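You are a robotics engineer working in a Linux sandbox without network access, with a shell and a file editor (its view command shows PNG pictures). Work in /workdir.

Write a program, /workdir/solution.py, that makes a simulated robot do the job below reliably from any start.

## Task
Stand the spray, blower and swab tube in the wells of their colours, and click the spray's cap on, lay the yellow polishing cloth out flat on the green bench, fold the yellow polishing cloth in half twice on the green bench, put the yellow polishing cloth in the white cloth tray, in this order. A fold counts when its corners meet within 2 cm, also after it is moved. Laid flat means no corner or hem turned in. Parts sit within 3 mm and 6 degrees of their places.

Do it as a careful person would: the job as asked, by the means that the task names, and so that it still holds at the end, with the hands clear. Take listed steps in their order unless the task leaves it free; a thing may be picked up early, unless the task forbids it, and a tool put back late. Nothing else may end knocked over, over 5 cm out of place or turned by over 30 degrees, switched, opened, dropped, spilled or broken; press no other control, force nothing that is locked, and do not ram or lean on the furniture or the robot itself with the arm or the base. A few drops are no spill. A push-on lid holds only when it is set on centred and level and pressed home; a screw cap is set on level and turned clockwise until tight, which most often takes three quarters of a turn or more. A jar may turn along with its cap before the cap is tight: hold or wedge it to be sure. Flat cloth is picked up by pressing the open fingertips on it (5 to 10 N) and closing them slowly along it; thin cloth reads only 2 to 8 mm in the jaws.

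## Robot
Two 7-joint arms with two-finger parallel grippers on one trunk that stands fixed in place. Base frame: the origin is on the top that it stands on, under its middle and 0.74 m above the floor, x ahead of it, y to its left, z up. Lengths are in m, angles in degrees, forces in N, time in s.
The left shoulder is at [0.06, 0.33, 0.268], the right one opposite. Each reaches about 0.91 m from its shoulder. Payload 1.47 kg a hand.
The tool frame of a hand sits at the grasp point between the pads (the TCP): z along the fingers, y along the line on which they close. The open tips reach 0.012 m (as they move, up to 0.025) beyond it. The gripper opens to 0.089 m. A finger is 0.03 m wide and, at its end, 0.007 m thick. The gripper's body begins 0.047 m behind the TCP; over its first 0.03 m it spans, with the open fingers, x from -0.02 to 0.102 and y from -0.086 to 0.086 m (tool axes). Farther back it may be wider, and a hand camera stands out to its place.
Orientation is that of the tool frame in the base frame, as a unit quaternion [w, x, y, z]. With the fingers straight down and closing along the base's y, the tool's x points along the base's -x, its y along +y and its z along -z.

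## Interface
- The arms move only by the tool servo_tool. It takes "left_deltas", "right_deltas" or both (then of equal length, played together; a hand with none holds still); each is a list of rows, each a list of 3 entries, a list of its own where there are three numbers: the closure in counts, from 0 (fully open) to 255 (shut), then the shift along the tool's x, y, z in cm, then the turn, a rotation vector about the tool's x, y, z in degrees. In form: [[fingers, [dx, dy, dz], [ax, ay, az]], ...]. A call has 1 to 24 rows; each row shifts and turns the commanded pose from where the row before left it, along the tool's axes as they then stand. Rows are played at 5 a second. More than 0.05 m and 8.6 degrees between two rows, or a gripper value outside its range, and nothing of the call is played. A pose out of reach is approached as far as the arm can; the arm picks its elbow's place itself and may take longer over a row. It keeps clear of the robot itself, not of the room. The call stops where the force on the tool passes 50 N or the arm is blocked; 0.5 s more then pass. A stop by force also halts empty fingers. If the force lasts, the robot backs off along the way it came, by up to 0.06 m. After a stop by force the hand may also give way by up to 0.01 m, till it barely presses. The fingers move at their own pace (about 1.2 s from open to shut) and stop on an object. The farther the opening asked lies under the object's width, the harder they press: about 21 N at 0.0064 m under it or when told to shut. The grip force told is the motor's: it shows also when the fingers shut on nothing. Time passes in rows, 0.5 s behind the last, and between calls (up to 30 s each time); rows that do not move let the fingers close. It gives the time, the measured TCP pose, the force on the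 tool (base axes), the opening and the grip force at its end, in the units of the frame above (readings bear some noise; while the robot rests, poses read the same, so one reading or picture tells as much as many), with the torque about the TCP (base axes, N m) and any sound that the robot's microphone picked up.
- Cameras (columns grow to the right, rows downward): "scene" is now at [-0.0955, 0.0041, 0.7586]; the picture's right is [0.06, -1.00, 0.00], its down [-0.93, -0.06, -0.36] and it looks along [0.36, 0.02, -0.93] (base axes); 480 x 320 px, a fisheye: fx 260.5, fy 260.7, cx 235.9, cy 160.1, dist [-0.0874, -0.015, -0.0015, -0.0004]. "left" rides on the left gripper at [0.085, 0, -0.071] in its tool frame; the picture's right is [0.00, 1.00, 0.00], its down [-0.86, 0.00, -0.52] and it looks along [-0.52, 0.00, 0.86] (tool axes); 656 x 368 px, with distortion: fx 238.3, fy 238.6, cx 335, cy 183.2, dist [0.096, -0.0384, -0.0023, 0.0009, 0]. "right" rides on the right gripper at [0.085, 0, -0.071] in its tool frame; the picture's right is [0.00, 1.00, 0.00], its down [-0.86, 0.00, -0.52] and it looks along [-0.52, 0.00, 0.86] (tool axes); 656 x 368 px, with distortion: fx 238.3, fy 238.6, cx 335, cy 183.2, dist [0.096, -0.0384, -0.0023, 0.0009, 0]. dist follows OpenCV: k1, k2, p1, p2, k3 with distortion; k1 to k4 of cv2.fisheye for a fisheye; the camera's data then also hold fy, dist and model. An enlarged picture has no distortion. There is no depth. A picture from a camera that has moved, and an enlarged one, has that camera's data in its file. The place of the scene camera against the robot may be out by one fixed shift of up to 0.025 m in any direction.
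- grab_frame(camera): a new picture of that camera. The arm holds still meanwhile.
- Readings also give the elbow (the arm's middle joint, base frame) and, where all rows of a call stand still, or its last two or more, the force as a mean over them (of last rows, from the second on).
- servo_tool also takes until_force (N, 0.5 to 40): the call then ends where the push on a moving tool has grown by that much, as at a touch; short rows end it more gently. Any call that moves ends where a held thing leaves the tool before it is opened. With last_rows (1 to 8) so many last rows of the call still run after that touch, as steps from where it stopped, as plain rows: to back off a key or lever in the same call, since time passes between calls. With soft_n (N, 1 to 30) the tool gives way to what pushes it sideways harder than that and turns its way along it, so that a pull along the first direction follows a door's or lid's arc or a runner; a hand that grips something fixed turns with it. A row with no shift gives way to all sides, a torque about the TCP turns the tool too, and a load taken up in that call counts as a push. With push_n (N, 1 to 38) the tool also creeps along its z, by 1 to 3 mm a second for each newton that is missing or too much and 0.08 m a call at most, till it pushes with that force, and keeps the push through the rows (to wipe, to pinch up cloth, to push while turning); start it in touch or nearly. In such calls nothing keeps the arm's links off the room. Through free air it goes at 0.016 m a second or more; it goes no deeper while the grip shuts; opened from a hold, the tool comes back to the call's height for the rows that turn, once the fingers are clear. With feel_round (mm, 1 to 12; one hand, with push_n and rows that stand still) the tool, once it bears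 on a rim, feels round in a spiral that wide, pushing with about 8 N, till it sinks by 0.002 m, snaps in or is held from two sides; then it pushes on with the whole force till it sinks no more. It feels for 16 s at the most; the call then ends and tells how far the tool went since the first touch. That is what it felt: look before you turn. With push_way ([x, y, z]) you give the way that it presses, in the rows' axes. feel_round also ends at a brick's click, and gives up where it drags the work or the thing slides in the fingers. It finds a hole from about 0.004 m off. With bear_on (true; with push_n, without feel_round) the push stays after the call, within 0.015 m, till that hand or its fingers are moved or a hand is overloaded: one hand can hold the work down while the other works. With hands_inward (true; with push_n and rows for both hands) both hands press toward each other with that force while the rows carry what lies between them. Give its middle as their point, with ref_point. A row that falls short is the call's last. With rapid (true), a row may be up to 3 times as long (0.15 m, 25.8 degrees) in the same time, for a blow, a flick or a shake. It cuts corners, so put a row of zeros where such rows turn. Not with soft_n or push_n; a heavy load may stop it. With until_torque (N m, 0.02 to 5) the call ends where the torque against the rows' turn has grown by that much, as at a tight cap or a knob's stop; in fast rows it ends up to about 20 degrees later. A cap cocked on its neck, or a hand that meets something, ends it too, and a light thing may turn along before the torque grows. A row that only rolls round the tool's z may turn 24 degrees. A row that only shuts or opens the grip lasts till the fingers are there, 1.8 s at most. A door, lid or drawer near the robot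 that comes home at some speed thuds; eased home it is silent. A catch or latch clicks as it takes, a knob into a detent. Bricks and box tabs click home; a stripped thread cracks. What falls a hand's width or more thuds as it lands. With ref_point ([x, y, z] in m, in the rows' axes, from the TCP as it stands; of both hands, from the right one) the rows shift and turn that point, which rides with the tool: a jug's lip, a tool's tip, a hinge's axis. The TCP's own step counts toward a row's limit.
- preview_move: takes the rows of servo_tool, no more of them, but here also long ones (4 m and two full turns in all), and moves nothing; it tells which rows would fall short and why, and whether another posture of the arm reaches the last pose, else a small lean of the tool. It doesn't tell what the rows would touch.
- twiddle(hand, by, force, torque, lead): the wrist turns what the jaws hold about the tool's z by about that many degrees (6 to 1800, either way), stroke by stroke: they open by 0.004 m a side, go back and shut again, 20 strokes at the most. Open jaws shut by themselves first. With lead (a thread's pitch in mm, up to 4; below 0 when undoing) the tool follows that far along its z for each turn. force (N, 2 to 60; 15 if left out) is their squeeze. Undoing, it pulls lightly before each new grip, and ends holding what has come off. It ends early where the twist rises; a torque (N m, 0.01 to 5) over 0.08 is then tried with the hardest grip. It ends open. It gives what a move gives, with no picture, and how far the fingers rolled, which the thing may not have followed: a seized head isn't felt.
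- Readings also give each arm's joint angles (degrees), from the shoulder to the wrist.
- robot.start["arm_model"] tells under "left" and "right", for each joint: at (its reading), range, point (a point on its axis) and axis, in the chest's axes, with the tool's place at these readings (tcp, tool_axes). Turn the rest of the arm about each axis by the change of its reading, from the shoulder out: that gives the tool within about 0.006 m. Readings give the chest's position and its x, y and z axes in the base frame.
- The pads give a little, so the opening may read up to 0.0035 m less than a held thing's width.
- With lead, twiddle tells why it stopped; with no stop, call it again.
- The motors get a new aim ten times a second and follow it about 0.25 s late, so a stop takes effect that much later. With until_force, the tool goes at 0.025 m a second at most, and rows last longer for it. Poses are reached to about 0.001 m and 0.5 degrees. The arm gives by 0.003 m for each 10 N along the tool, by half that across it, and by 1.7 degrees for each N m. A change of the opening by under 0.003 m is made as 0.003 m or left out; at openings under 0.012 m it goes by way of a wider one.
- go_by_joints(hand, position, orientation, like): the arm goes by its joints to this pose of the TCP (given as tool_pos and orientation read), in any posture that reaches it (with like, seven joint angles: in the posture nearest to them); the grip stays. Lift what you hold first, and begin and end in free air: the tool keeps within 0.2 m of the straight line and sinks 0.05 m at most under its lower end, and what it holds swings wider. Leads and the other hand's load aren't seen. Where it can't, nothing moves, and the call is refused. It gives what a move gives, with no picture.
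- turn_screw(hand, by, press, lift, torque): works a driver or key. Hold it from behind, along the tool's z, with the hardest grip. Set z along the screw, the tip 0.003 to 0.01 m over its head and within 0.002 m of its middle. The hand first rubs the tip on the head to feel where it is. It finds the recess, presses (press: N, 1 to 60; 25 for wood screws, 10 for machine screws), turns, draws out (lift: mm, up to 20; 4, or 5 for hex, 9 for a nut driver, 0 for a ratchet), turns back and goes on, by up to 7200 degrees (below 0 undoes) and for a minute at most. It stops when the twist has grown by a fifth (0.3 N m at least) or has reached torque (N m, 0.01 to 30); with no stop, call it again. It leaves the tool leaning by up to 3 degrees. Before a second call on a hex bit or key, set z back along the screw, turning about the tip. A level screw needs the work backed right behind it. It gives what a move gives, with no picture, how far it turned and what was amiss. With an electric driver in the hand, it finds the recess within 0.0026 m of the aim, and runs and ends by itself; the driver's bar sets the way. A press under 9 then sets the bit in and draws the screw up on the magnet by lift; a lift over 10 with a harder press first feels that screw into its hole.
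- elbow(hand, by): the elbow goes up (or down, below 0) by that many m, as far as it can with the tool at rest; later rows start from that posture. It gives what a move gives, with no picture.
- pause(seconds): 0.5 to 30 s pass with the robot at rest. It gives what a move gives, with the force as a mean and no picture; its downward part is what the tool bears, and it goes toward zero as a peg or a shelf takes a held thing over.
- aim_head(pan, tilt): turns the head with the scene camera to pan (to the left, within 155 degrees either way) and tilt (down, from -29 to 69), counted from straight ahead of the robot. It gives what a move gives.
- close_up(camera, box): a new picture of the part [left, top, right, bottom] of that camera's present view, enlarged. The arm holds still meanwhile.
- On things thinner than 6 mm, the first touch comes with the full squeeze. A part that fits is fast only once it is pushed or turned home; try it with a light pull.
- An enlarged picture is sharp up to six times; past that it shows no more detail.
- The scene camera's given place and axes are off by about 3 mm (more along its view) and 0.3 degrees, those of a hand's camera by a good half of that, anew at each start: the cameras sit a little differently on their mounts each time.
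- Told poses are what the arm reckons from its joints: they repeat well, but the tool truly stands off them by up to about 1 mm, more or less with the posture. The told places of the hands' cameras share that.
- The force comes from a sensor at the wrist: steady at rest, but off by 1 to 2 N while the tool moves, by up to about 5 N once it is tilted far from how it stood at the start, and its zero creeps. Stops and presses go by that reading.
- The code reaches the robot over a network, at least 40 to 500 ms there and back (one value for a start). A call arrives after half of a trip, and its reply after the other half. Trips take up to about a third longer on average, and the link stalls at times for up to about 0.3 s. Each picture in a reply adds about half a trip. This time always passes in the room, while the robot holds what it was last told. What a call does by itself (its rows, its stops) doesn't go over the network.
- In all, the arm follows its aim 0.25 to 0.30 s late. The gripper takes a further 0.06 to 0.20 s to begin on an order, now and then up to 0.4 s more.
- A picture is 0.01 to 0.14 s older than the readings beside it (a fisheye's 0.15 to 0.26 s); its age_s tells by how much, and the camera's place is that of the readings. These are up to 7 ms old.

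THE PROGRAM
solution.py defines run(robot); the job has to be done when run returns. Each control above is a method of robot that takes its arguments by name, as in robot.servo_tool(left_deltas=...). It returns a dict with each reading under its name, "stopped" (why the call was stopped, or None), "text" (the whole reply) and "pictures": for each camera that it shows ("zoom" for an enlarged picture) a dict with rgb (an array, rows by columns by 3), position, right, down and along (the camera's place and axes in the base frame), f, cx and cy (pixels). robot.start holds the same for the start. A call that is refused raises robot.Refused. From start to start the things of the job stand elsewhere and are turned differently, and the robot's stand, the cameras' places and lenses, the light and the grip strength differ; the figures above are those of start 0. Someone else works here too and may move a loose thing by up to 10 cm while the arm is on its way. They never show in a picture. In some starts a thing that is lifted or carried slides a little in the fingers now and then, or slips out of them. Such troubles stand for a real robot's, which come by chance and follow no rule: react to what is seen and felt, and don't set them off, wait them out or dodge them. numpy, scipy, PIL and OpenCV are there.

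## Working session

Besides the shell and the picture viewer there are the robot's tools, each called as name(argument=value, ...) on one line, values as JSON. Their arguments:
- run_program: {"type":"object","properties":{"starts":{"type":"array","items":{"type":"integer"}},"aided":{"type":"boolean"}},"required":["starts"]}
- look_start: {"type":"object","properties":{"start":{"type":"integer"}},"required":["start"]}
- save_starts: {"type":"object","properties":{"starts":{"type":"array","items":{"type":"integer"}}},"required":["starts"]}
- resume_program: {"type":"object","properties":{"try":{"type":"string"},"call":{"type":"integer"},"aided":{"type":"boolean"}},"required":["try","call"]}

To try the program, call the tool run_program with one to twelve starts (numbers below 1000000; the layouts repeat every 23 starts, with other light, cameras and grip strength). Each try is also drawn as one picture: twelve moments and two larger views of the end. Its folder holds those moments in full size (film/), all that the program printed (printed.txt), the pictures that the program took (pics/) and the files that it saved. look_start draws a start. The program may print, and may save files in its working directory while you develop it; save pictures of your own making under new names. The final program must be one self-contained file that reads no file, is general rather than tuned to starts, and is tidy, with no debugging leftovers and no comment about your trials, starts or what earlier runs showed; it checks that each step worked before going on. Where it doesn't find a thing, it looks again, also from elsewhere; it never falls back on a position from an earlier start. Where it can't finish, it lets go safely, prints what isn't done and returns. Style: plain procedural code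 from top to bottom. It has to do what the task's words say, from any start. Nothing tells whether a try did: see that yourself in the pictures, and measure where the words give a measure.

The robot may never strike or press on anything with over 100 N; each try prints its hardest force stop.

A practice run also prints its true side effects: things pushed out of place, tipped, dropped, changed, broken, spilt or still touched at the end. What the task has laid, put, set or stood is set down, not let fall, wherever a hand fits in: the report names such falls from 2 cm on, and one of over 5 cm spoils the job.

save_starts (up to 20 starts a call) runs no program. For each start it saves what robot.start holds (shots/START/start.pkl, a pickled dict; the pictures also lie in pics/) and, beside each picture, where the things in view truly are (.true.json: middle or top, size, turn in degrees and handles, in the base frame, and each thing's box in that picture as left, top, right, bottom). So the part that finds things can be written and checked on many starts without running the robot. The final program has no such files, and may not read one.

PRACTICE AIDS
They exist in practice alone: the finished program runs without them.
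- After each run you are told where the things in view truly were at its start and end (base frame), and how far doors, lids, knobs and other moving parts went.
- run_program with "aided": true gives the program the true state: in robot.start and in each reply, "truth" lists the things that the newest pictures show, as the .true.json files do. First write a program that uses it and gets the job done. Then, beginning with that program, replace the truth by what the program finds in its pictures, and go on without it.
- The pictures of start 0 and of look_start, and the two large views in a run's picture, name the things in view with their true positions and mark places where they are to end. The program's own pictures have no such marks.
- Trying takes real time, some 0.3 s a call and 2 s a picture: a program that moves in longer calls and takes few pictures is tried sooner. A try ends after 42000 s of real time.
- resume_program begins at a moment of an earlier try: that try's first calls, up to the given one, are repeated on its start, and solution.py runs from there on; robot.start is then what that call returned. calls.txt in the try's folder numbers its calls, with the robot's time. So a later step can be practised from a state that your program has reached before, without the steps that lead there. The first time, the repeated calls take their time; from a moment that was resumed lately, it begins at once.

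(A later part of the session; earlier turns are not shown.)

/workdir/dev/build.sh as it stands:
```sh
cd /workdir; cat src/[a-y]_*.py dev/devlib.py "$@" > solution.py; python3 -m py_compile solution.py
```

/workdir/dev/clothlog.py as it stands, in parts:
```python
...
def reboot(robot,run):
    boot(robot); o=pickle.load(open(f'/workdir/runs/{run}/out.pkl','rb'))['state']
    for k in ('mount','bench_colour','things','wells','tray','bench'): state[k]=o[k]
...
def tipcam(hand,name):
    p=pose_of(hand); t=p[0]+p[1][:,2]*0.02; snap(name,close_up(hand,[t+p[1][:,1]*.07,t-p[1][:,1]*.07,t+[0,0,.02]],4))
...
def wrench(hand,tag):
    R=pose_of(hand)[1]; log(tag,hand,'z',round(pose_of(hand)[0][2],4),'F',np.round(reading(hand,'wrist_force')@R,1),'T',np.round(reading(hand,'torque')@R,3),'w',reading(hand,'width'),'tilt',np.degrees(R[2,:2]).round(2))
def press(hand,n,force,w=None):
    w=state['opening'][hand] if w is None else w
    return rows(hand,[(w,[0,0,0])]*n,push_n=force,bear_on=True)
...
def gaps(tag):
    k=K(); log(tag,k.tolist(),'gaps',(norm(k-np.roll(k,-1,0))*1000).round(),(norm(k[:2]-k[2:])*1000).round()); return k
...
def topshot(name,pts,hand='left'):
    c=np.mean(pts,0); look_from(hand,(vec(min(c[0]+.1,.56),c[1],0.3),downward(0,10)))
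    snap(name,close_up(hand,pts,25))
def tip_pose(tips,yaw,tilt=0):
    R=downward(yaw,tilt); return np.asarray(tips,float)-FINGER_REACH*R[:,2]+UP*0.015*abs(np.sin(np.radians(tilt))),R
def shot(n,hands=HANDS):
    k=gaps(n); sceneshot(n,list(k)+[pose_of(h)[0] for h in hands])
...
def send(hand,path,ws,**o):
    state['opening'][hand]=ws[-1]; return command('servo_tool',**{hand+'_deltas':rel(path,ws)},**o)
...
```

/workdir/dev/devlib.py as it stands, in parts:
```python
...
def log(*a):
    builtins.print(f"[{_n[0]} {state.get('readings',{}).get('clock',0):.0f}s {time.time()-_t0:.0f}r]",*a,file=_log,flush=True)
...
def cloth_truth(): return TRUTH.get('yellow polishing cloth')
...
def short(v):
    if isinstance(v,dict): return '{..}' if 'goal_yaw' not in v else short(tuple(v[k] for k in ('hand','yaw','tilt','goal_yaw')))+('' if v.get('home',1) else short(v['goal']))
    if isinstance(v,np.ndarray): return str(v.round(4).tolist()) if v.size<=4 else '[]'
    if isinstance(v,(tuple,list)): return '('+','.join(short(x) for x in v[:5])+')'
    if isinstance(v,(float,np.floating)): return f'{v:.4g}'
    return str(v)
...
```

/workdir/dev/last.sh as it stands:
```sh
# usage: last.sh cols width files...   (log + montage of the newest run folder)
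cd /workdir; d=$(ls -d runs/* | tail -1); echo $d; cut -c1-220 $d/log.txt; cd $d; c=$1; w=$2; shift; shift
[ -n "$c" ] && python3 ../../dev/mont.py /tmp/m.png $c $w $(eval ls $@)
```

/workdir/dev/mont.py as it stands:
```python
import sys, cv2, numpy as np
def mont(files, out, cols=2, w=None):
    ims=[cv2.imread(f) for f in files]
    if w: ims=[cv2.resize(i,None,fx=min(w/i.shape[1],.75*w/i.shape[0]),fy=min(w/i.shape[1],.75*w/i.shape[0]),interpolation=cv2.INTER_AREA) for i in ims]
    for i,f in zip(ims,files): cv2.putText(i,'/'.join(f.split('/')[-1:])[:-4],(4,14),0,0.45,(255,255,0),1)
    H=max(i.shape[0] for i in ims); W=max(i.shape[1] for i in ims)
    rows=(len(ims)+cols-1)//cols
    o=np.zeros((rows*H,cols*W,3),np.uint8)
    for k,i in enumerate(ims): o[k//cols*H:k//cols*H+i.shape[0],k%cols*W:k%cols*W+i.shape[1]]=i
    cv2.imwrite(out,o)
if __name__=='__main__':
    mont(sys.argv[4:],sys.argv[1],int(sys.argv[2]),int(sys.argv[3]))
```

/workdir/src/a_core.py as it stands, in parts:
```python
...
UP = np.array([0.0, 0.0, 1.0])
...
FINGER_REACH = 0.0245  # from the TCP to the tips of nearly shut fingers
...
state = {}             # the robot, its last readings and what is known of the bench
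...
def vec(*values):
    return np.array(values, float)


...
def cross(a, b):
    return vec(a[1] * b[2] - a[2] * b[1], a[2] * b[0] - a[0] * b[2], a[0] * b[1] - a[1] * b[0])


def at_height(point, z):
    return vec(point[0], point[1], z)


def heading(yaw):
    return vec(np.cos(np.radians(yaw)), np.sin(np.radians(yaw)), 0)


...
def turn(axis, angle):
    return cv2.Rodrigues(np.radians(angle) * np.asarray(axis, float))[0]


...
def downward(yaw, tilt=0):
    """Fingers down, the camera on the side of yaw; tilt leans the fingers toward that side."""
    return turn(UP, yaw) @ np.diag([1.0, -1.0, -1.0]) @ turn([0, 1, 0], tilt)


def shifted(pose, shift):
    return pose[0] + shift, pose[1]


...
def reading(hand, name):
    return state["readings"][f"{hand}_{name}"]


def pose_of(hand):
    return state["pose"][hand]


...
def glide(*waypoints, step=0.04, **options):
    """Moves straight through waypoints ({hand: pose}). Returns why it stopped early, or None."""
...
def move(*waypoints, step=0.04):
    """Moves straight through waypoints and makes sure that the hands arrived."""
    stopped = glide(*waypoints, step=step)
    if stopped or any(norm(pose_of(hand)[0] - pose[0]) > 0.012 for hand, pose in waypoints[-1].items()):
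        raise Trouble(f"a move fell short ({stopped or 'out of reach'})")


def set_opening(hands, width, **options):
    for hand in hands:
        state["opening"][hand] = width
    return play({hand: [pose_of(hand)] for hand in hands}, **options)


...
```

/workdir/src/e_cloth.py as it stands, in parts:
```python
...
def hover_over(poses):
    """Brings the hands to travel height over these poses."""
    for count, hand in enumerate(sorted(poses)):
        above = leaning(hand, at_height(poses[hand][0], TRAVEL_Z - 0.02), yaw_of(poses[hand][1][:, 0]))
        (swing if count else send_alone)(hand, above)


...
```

View /tmp/m.png

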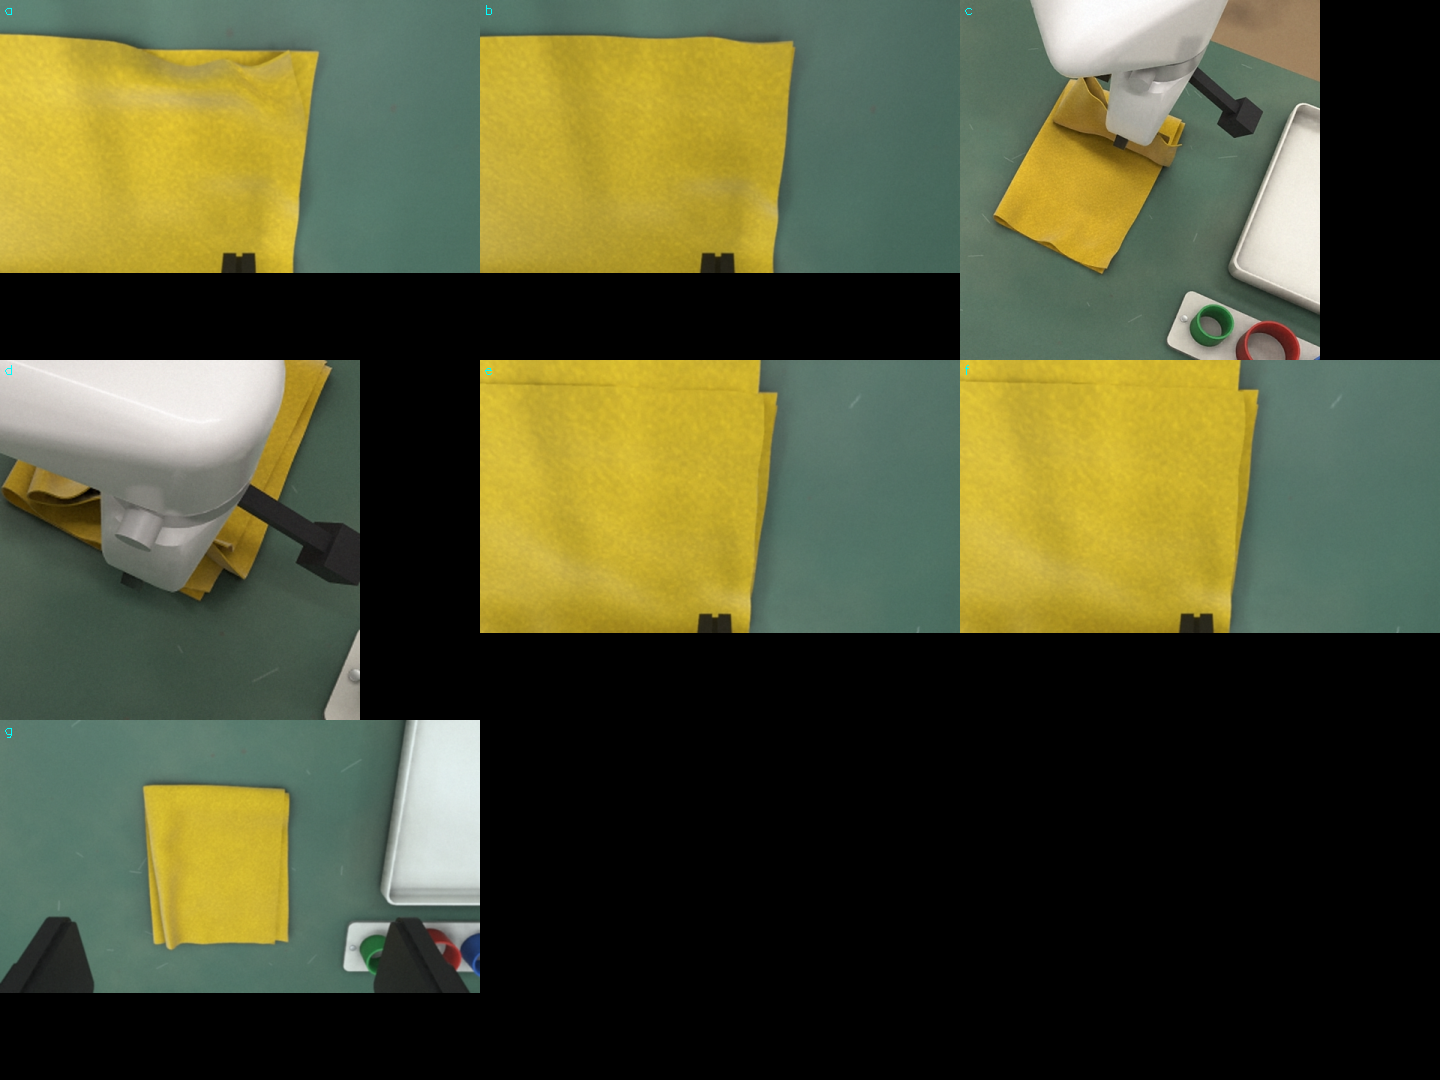

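```bash
cd /workdir
cp dev/e18.py dev/e23.py
cat >> dev/clothlog.py <<'E'
def scoop(hand,edge,out,yaw,span=0.038,W=0.046,force=6,gap=0.0021,z0=0.003):
    ax=cross(UP,out)
    def P(w,z):
        R=turn(ax,np.degrees(np.arcsin(gap/(max(w,0.025)+0.007))))@downward(yaw); return at_height(edge+(-span+w/2)*out,z)-FINGER_REACH*R[:,2],R
    state['opening'][hand]=W
    move({hand:P(W,0.03)}); glide({hand:P(W,0.012)},{hand:P(W,z0)},step=0.006)
    press(hand,4,force); wrench(hand,'pressed')
    ws=np.r_[np.linspace(W,0.012,8),0]; send(hand,[P(w,0) for w in ws],ws,push_n=force); wrench(hand,'shut')
    if reading(hand,'finger_force')<10: set_opening([hand],0); wrench(hand,'shut')
E
cat > dev/e18.py <<'E'
def run(robot):
    reboot(robot,'028_start1')
    k=gaps('start'); hand='right'; c=np.array(cloth_truth()['corners']); log(c)
    edge=at_height(c[np.argsort(c[:,0])[2:]].mean(0),0); tx,ty,_=state['tray']
    hover_over({hand:(edge,downward(90))}); scoop(hand,edge,vec(1,0,0),90,span=0.035,W=0.046,gap=0.003,z0=0.005); tipcam(hand,'a'); gaps('pinched')
    P=lambda x,z,y=ty:{hand:tip_pose([x,y,z],90)}
    move(P(edge[0]-.035,.03,edge[1]),P(edge[0]-.035,.1,edge[1]),step=0.02); shot('b',[hand])
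    move(P(edge[0]-.035,.205,edge[1]),step=0.025); shot('c',[hand])
    move(P(tx-.07,.205),P(tx-.075,.17),step=0.025); shot('d',[hand])
    move(P(tx-.055,.145),P(tx,.085),step=0.015); shot('e',[hand])
    move(P(tx+.045,.035),P(tx+.06,.012),step=0.015); shot('f',[hand])
    set_opening([hand],0.03); glide({hand:shifted(pose_of(hand),[0,0,.05])},step=0.012); k=gaps('end')
    topshot('g',[vec(tx+a,ty+b,0) for a in (-.12,.12) for b in (-.1,.1)],hand)
E
sh dev/build.sh dev/clothlog.py dev/e18.py; tail -1 runs/046_start1/calls.txt
```

```text
162 274.0 s close_up
```

resume_program(try="046_start1", call=162, aided=true)

```text
start 1: the program ran to its end; ended at 315 s after 37 calls; force stops 0; side effects: none; picture: runs/047_start1/film.png
truly, at the start (base frame, m): cleaner spray middle [0.275, -0.362, 0.055], turned 29.0 degrees; dust blower middle [0.118, -0.224, 0.063], turned -90.0 degrees; swab tube middle [0.587, -0.326, 0.045], turned -157.0 degrees; spray cap middle [0.51, -0.358, 0.015], turned -42.0 degrees; yellow polishing cloth middle [0.262, 0.199, 0.02], its own corners [[0.325, 0.157, 0.001], [0.372, 0.218, 0.014], [0.195, 0.275, 0.001], [0.24, 0.071, 0.003]], 23% lying open; green bench top [0.21, 0.05, 0.0], turned 90.0 degrees; white cloth tray top [0.43, -0.17, 0.004], turned 90.0 degrees; white cloth tray middle [0.43, -0.17, 0.013], turned 90.0 degrees
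truly, at the end (base frame, m): cleaner spray middle [0.275, -0.362, 0.055], turned 29.0 degrees; dust blower middle [0.118, -0.224, 0.063], turned -90.0 degrees; swab tube middle [0.587, -0.326, 0.045], turned -157.0 degrees; spray cap middle [0.51, -0.358, 0.015], turned -42.0 degrees; yellow polishing cloth middle [0.441, -0.167, 0.013], its own corners [[0.34, -0.23, 0.013], [0.341, -0.213, 0.009], [0.366, -0.24, 0.007], [0.352, -0.229, 0.009]], 24% lying open; green bench top [0.21, 0.05, 0.0], turned 90.0 degrees; white cloth tray top [0.43, -0.17, 0.004], turned 90.0 degrees; white cloth tray middle [0.43, -0.17, 0.013], turned 90.0 degrees; red test lead middle [0.258, 0.66, 0.003]; red plug middle [0.131, 0.634, 0.006], turned 90.0 degrees; red plug middle [0.131, 0.686, 0.006], turned 90.0 degrees; yellow test lead middle [0.258, 0.776, 0.003]; yellow plug middle [0.134, 0.75, 0.006], turned 90.0 degrees; yellow plug middle [0.134, 0.802, 0.006], turned 90.0 degrees
```

```bash
cd /workdir; sh dev/last.sh 3 480 '[a-i].png'
```

```text
runs/047_start1
[1 274s 151r] start [[0.253, 0.032, 0.012], [0.251, 0.047, 0.008], [0.244, 0.051, 0.003], [0.245, 0.046, 0.005]] gaps [16.  9.  5. 18.] [23.  7.]
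[1 274s 151r] [[0.429 0.039 0.004]
 [0.436 0.187 0.005]
 [0.253 0.188 0.016]
 [0.253 0.032 0.012]]
[6 285s 163r] pressed right z 0.025 F [-1.1 -0.4 -6.1] T [ 0.23  -0.181 -0.018] w 0.0467 tilt [ 0.32 -3.24]
[7 287s 176r] shut right z 0.0283 F [ 0.6  2.1 -6.7] T [ 0.12  -0.061 -0.003] w 0.0077 tilt [ 0.64 -5.02]
[9 287s 180r] pinched [[0.258, 0.032, 0.012], [0.256, 0.047, 0.009], [0.249, 0.051, 0.003], [0.25, 0.046, 0.005]] gaps [15. 10.  5. 18.] [23.  7.]
[11 290s 194r] b [[0.306, 0.031, 0.013], [0.304, 0.047, 0.009], [0.295, 0.049, 0.003], [0.297, 0.044, 0.006]] gaps [17. 11.  6. 17.] [23.  8.]
[15 292s 211r] c [[0.38, 0.051, 0.045], [0.385, 0.069, 0.049], [0.398, 0.045, 0.036], [0.39, 0.055, 0.032]] gaps [19. 30. 13. 17.] [21. 23.]
[19 297s 238r] d [[0.333, -0.229, 0.009], [0.338, -0.212, 0.012], [0.358, -0.239, 0.005], [0.345, -0.226, 0.005]] gaps [18. 34. 18. 13.] [27. 17.]
[23 300s 259r] e [[0.343, -0.23, 0.017], [0.344, -0.214, 0.013], [0.365, -0.24, 0.007], [0.353, -0.229, 0.013]] gaps [17. 34. 17. 11.] [26. 17.]
[27 303s 282r] f [[0.34, -0.23, 0.014], [0.341, -0.213, 0.009], [0.366, -0.24, 0.007], [0.352, -0.229, 0.009]] gaps [18. 37. 18. 13.] [29. 19.]
[32 308s 311r] end [[0.34, -0.23, 0.013], [0.341, -0.213, 0.009], [0.366, -0.24, 0.007], [0.352, -0.229, 0.009]] gaps [17. 37. 18. 13.] [28. 19.]
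```

View /tmp/m.png

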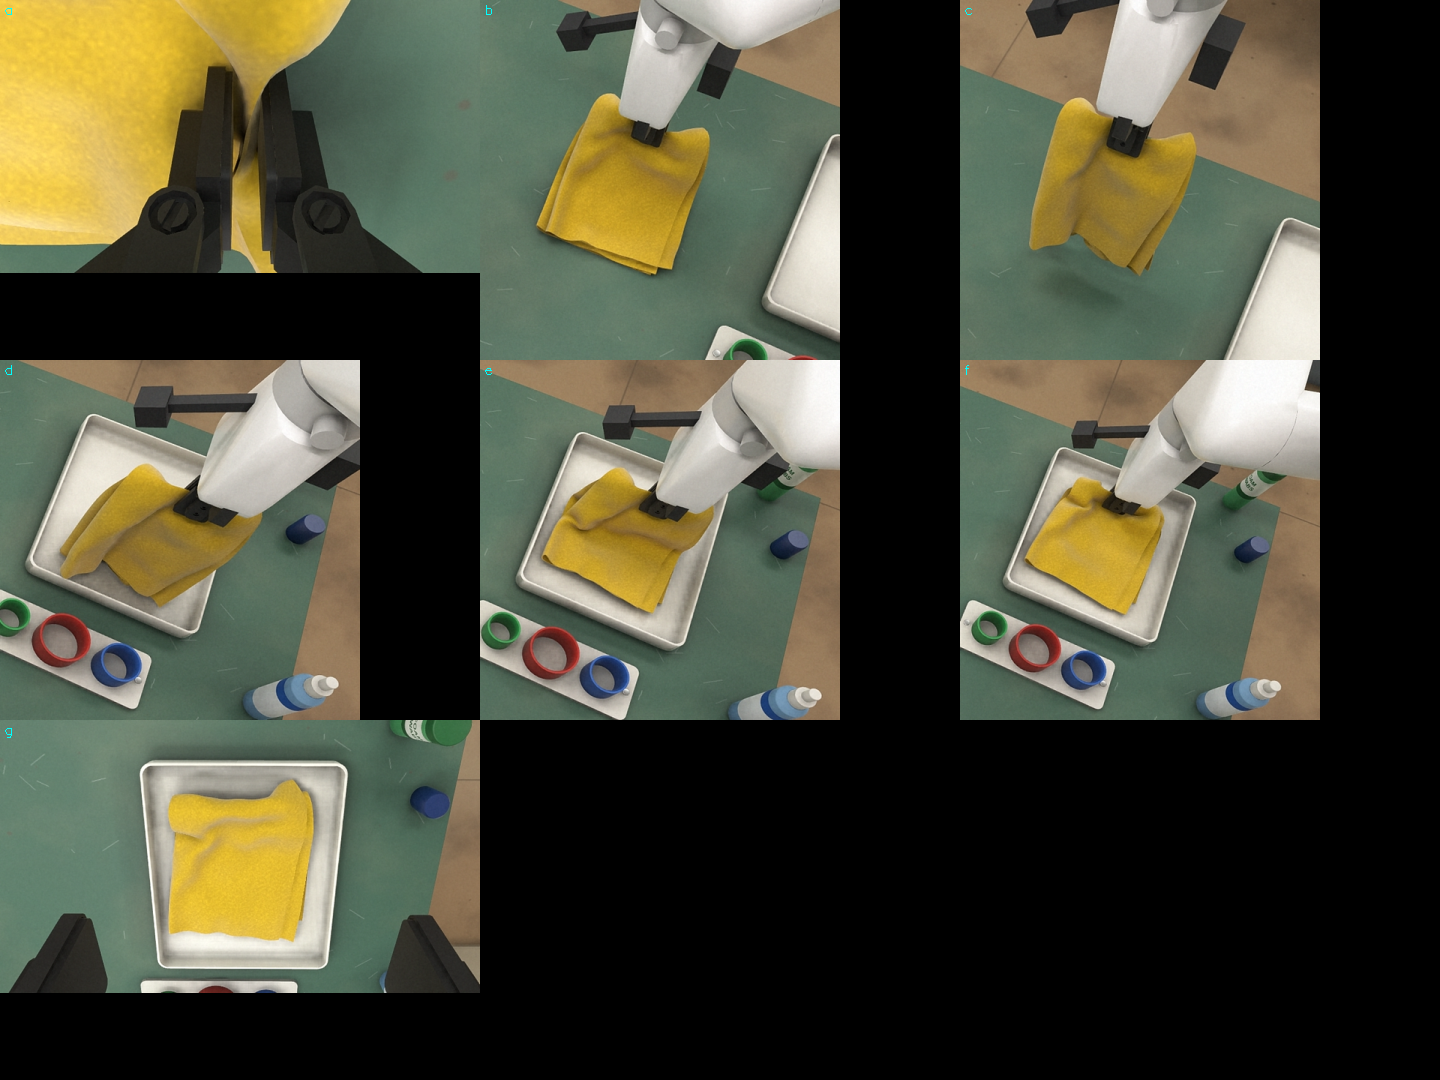

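```bash
cd /workdir
cat > dev/e18.py <<'E'
def run(robot):
    reboot(robot,'028_start1')
    k=gaps('start'); hand='right'; c=np.array(cloth_truth()['corners'])
    edge=at_height(c[np.argsort(c[:,1])[2:]].mean(0),0); tx,ty,_=state['tray']; S=0.028
    hover_over({hand:(edge,downward(179))}); scoop(hand,edge,vec(0,1,0),179,span=S,W=0.04,gap=0.003,z0=0.005); tipcam(hand,'a'); gaps('pinched')
    g=edge-[0,S,0]; R=0.11
    def A(a):
        s=a/180; piv=vec(g[0]+s*(tx-g[0]),g[1]-R+0.1*s,0)
        return {hand:tip_pose(piv+R*heading(90-a)+0.012*UP,179-a)}
    move(*[A(a) for a in (0,15,30,45,60)],step=0.02); shot('b',[hand])
    move(*[A(a) for a in (75,90,105,120)],step=0.02); shot('c',[hand])
    move(*[A(a) for a in (135,150,165,180)],step=0.02); shot('d',[hand])
    P=lambda y,z:{hand:tip_pose([tx,y,z],-1)}
    move(P(ty+.15,.045),P(ty+.04,.045),step=0.02); shot('e',[hand])
    move(P(ty-.02,.035),P(ty-.055,.012),step=0.015); shot('f',[hand])
    set_opening([hand],0.03); glide({hand:shifted(pose_of(hand),[0,0,.05])},step=0.012); k=gaps('end')
    topshot('g',[vec(tx+a,ty+b,0) for a in (-.12,.12) for b in (-.1,.1)],hand)
E
sh dev/build.sh dev/clothlog.py dev/e18.py
```

```text
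(no output)
```

resume_program(try="046_start1", call=162, aided=true)

```text
start 1: the program ran to its end; ended at 316 s after 37 calls; force stops 0; side effects: none; picture: runs/048_start1/film.png
truly, at the start (base frame, m): cleaner spray middle [0.275, -0.362, 0.055], turned 29.0 degrees; dust blower middle [0.118, -0.224, 0.063], turned -90.0 degrees; swab tube middle [0.587, -0.326, 0.045], turned -157.0 degrees; spray cap middle [0.51, -0.358, 0.015], turned -42.0 degrees; yellow polishing cloth middle [0.262, 0.199, 0.02], its own corners [[0.325, 0.157, 0.001], [0.372, 0.218, 0.014], [0.195, 0.275, 0.001], [0.24, 0.071, 0.003]], 23% lying open; green bench top [0.21, 0.05, 0.0], turned 90.0 degrees; white cloth tray top [0.43, -0.17, 0.004], turned 90.0 degrees; white cloth tray middle [0.43, -0.17, 0.013], turned 90.0 degrees
truly, at the end (base frame, m): cleaner spray middle [0.275, -0.362, 0.055], turned 29.0 degrees; dust blower middle [0.118, -0.224, 0.063], turned -90.0 degrees; swab tube middle [0.587, -0.326, 0.045], turned -157.0 degrees; spray cap middle [0.51, -0.358, 0.015], turned -42.0 degrees; yellow polishing cloth middle [0.429, -0.167, 0.009], its own corners [[0.507, -0.083, 0.02], [0.509, -0.1, 0.015], [0.513, -0.089, 0.008], [0.514, -0.09, 0.014]], 25% lying open; green bench top [0.21, 0.05, 0.0], turned 90.0 degrees; white cloth tray top [0.43, -0.17, 0.004], turned 90.0 degrees; white cloth tray middle [0.43, -0.17, 0.013], turned 90.0 degrees; red test lead middle [0.258, 0.66, 0.003]; red plug middle [0.131, 0.634, 0.006], turned 90.0 degrees; red plug middle [0.131, 0.686, 0.006], turned 90.0 degrees; yellow test lead middle [0.258, 0.776, 0.003]; yellow plug middle [0.134, 0.75, 0.006], turned 90.0 degrees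; yellow plug middle [0.134, 0.802, 0.006], turned 90.0 degrees
```

```bash
cd /workdir; sh dev/last.sh 3 480 '[a-i].png'
```

```text
runs/048_start1
[1 274s 1r] start [[0.253, 0.032, 0.012], [0.251, 0.047, 0.008], [0.244, 0.051, 0.003], [0.245, 0.046, 0.005]] gaps [16.  9.  5. 18.] [23.  7.]
[6 286s 24r] pressed right z 0.0256 F [ 0.7 -0.7 -7.5] T [0.192 0.109 0.033] w 0.0408 tilt [-0.15 -3.67]
[7 289s 55r] shut right z 0.0275 F [-1.   2.  -5.5] T [0.162 0.097 0.001] w 0.0032 tilt [-0.06 -5.15]
[9 289s 64r] pinched [[0.253, 0.031, 0.012], [0.252, 0.047, 0.008], [0.244, 0.051, 0.002], [0.245, 0.046, 0.005]] gaps [17. 11.  6. 18.] [24.  8.]
[11 292s 93r] b [[0.306, 0.137, 0.013], [0.323, 0.146, 0.01], [0.315, 0.154, 0.003], [0.312, 0.15, 0.007]] gaps [19. 13.  6. 16.] [22. 12.]
[15 295s 123r] c [[0.397, 0.184, 0.014], [0.415, 0.178, 0.01], [0.415, 0.188, 0.002], [0.41, 0.189, 0.007]] gaps [19. 13.  7. 16.] [22. 12.]
[19 298s 150r] d [[0.485, 0.188, 0.014], [0.489, 0.17, 0.01], [0.498, 0.175, 0.002], [0.496, 0.179, 0.007]] gaps [19. 13.  7. 16.] [22. 12.]
[23 302s 186r] e [[0.505, 0.005, 0.007], [0.507, -0.014, 0.009], [0.515, -0.009, 0.001], [0.513, -0.006, 0.002]] gaps [19. 12.  4. 14.] [18. 12.]
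[27 306s 222r] f [[0.506, -0.084, 0.021], [0.509, -0.101, 0.015], [0.513, -0.089, 0.009], [0.513, -0.09, 0.014]] gaps [18. 14.  5. 12.] [15. 12.]
[32 310s 249r] end [[0.507, -0.083, 0.02], [0.509, -0.1, 0.015], [0.513, -0.089, 0.008], [0.514, -0.09, 0.014]] gaps [18. 14.  6. 12.] [15. 11.]
```

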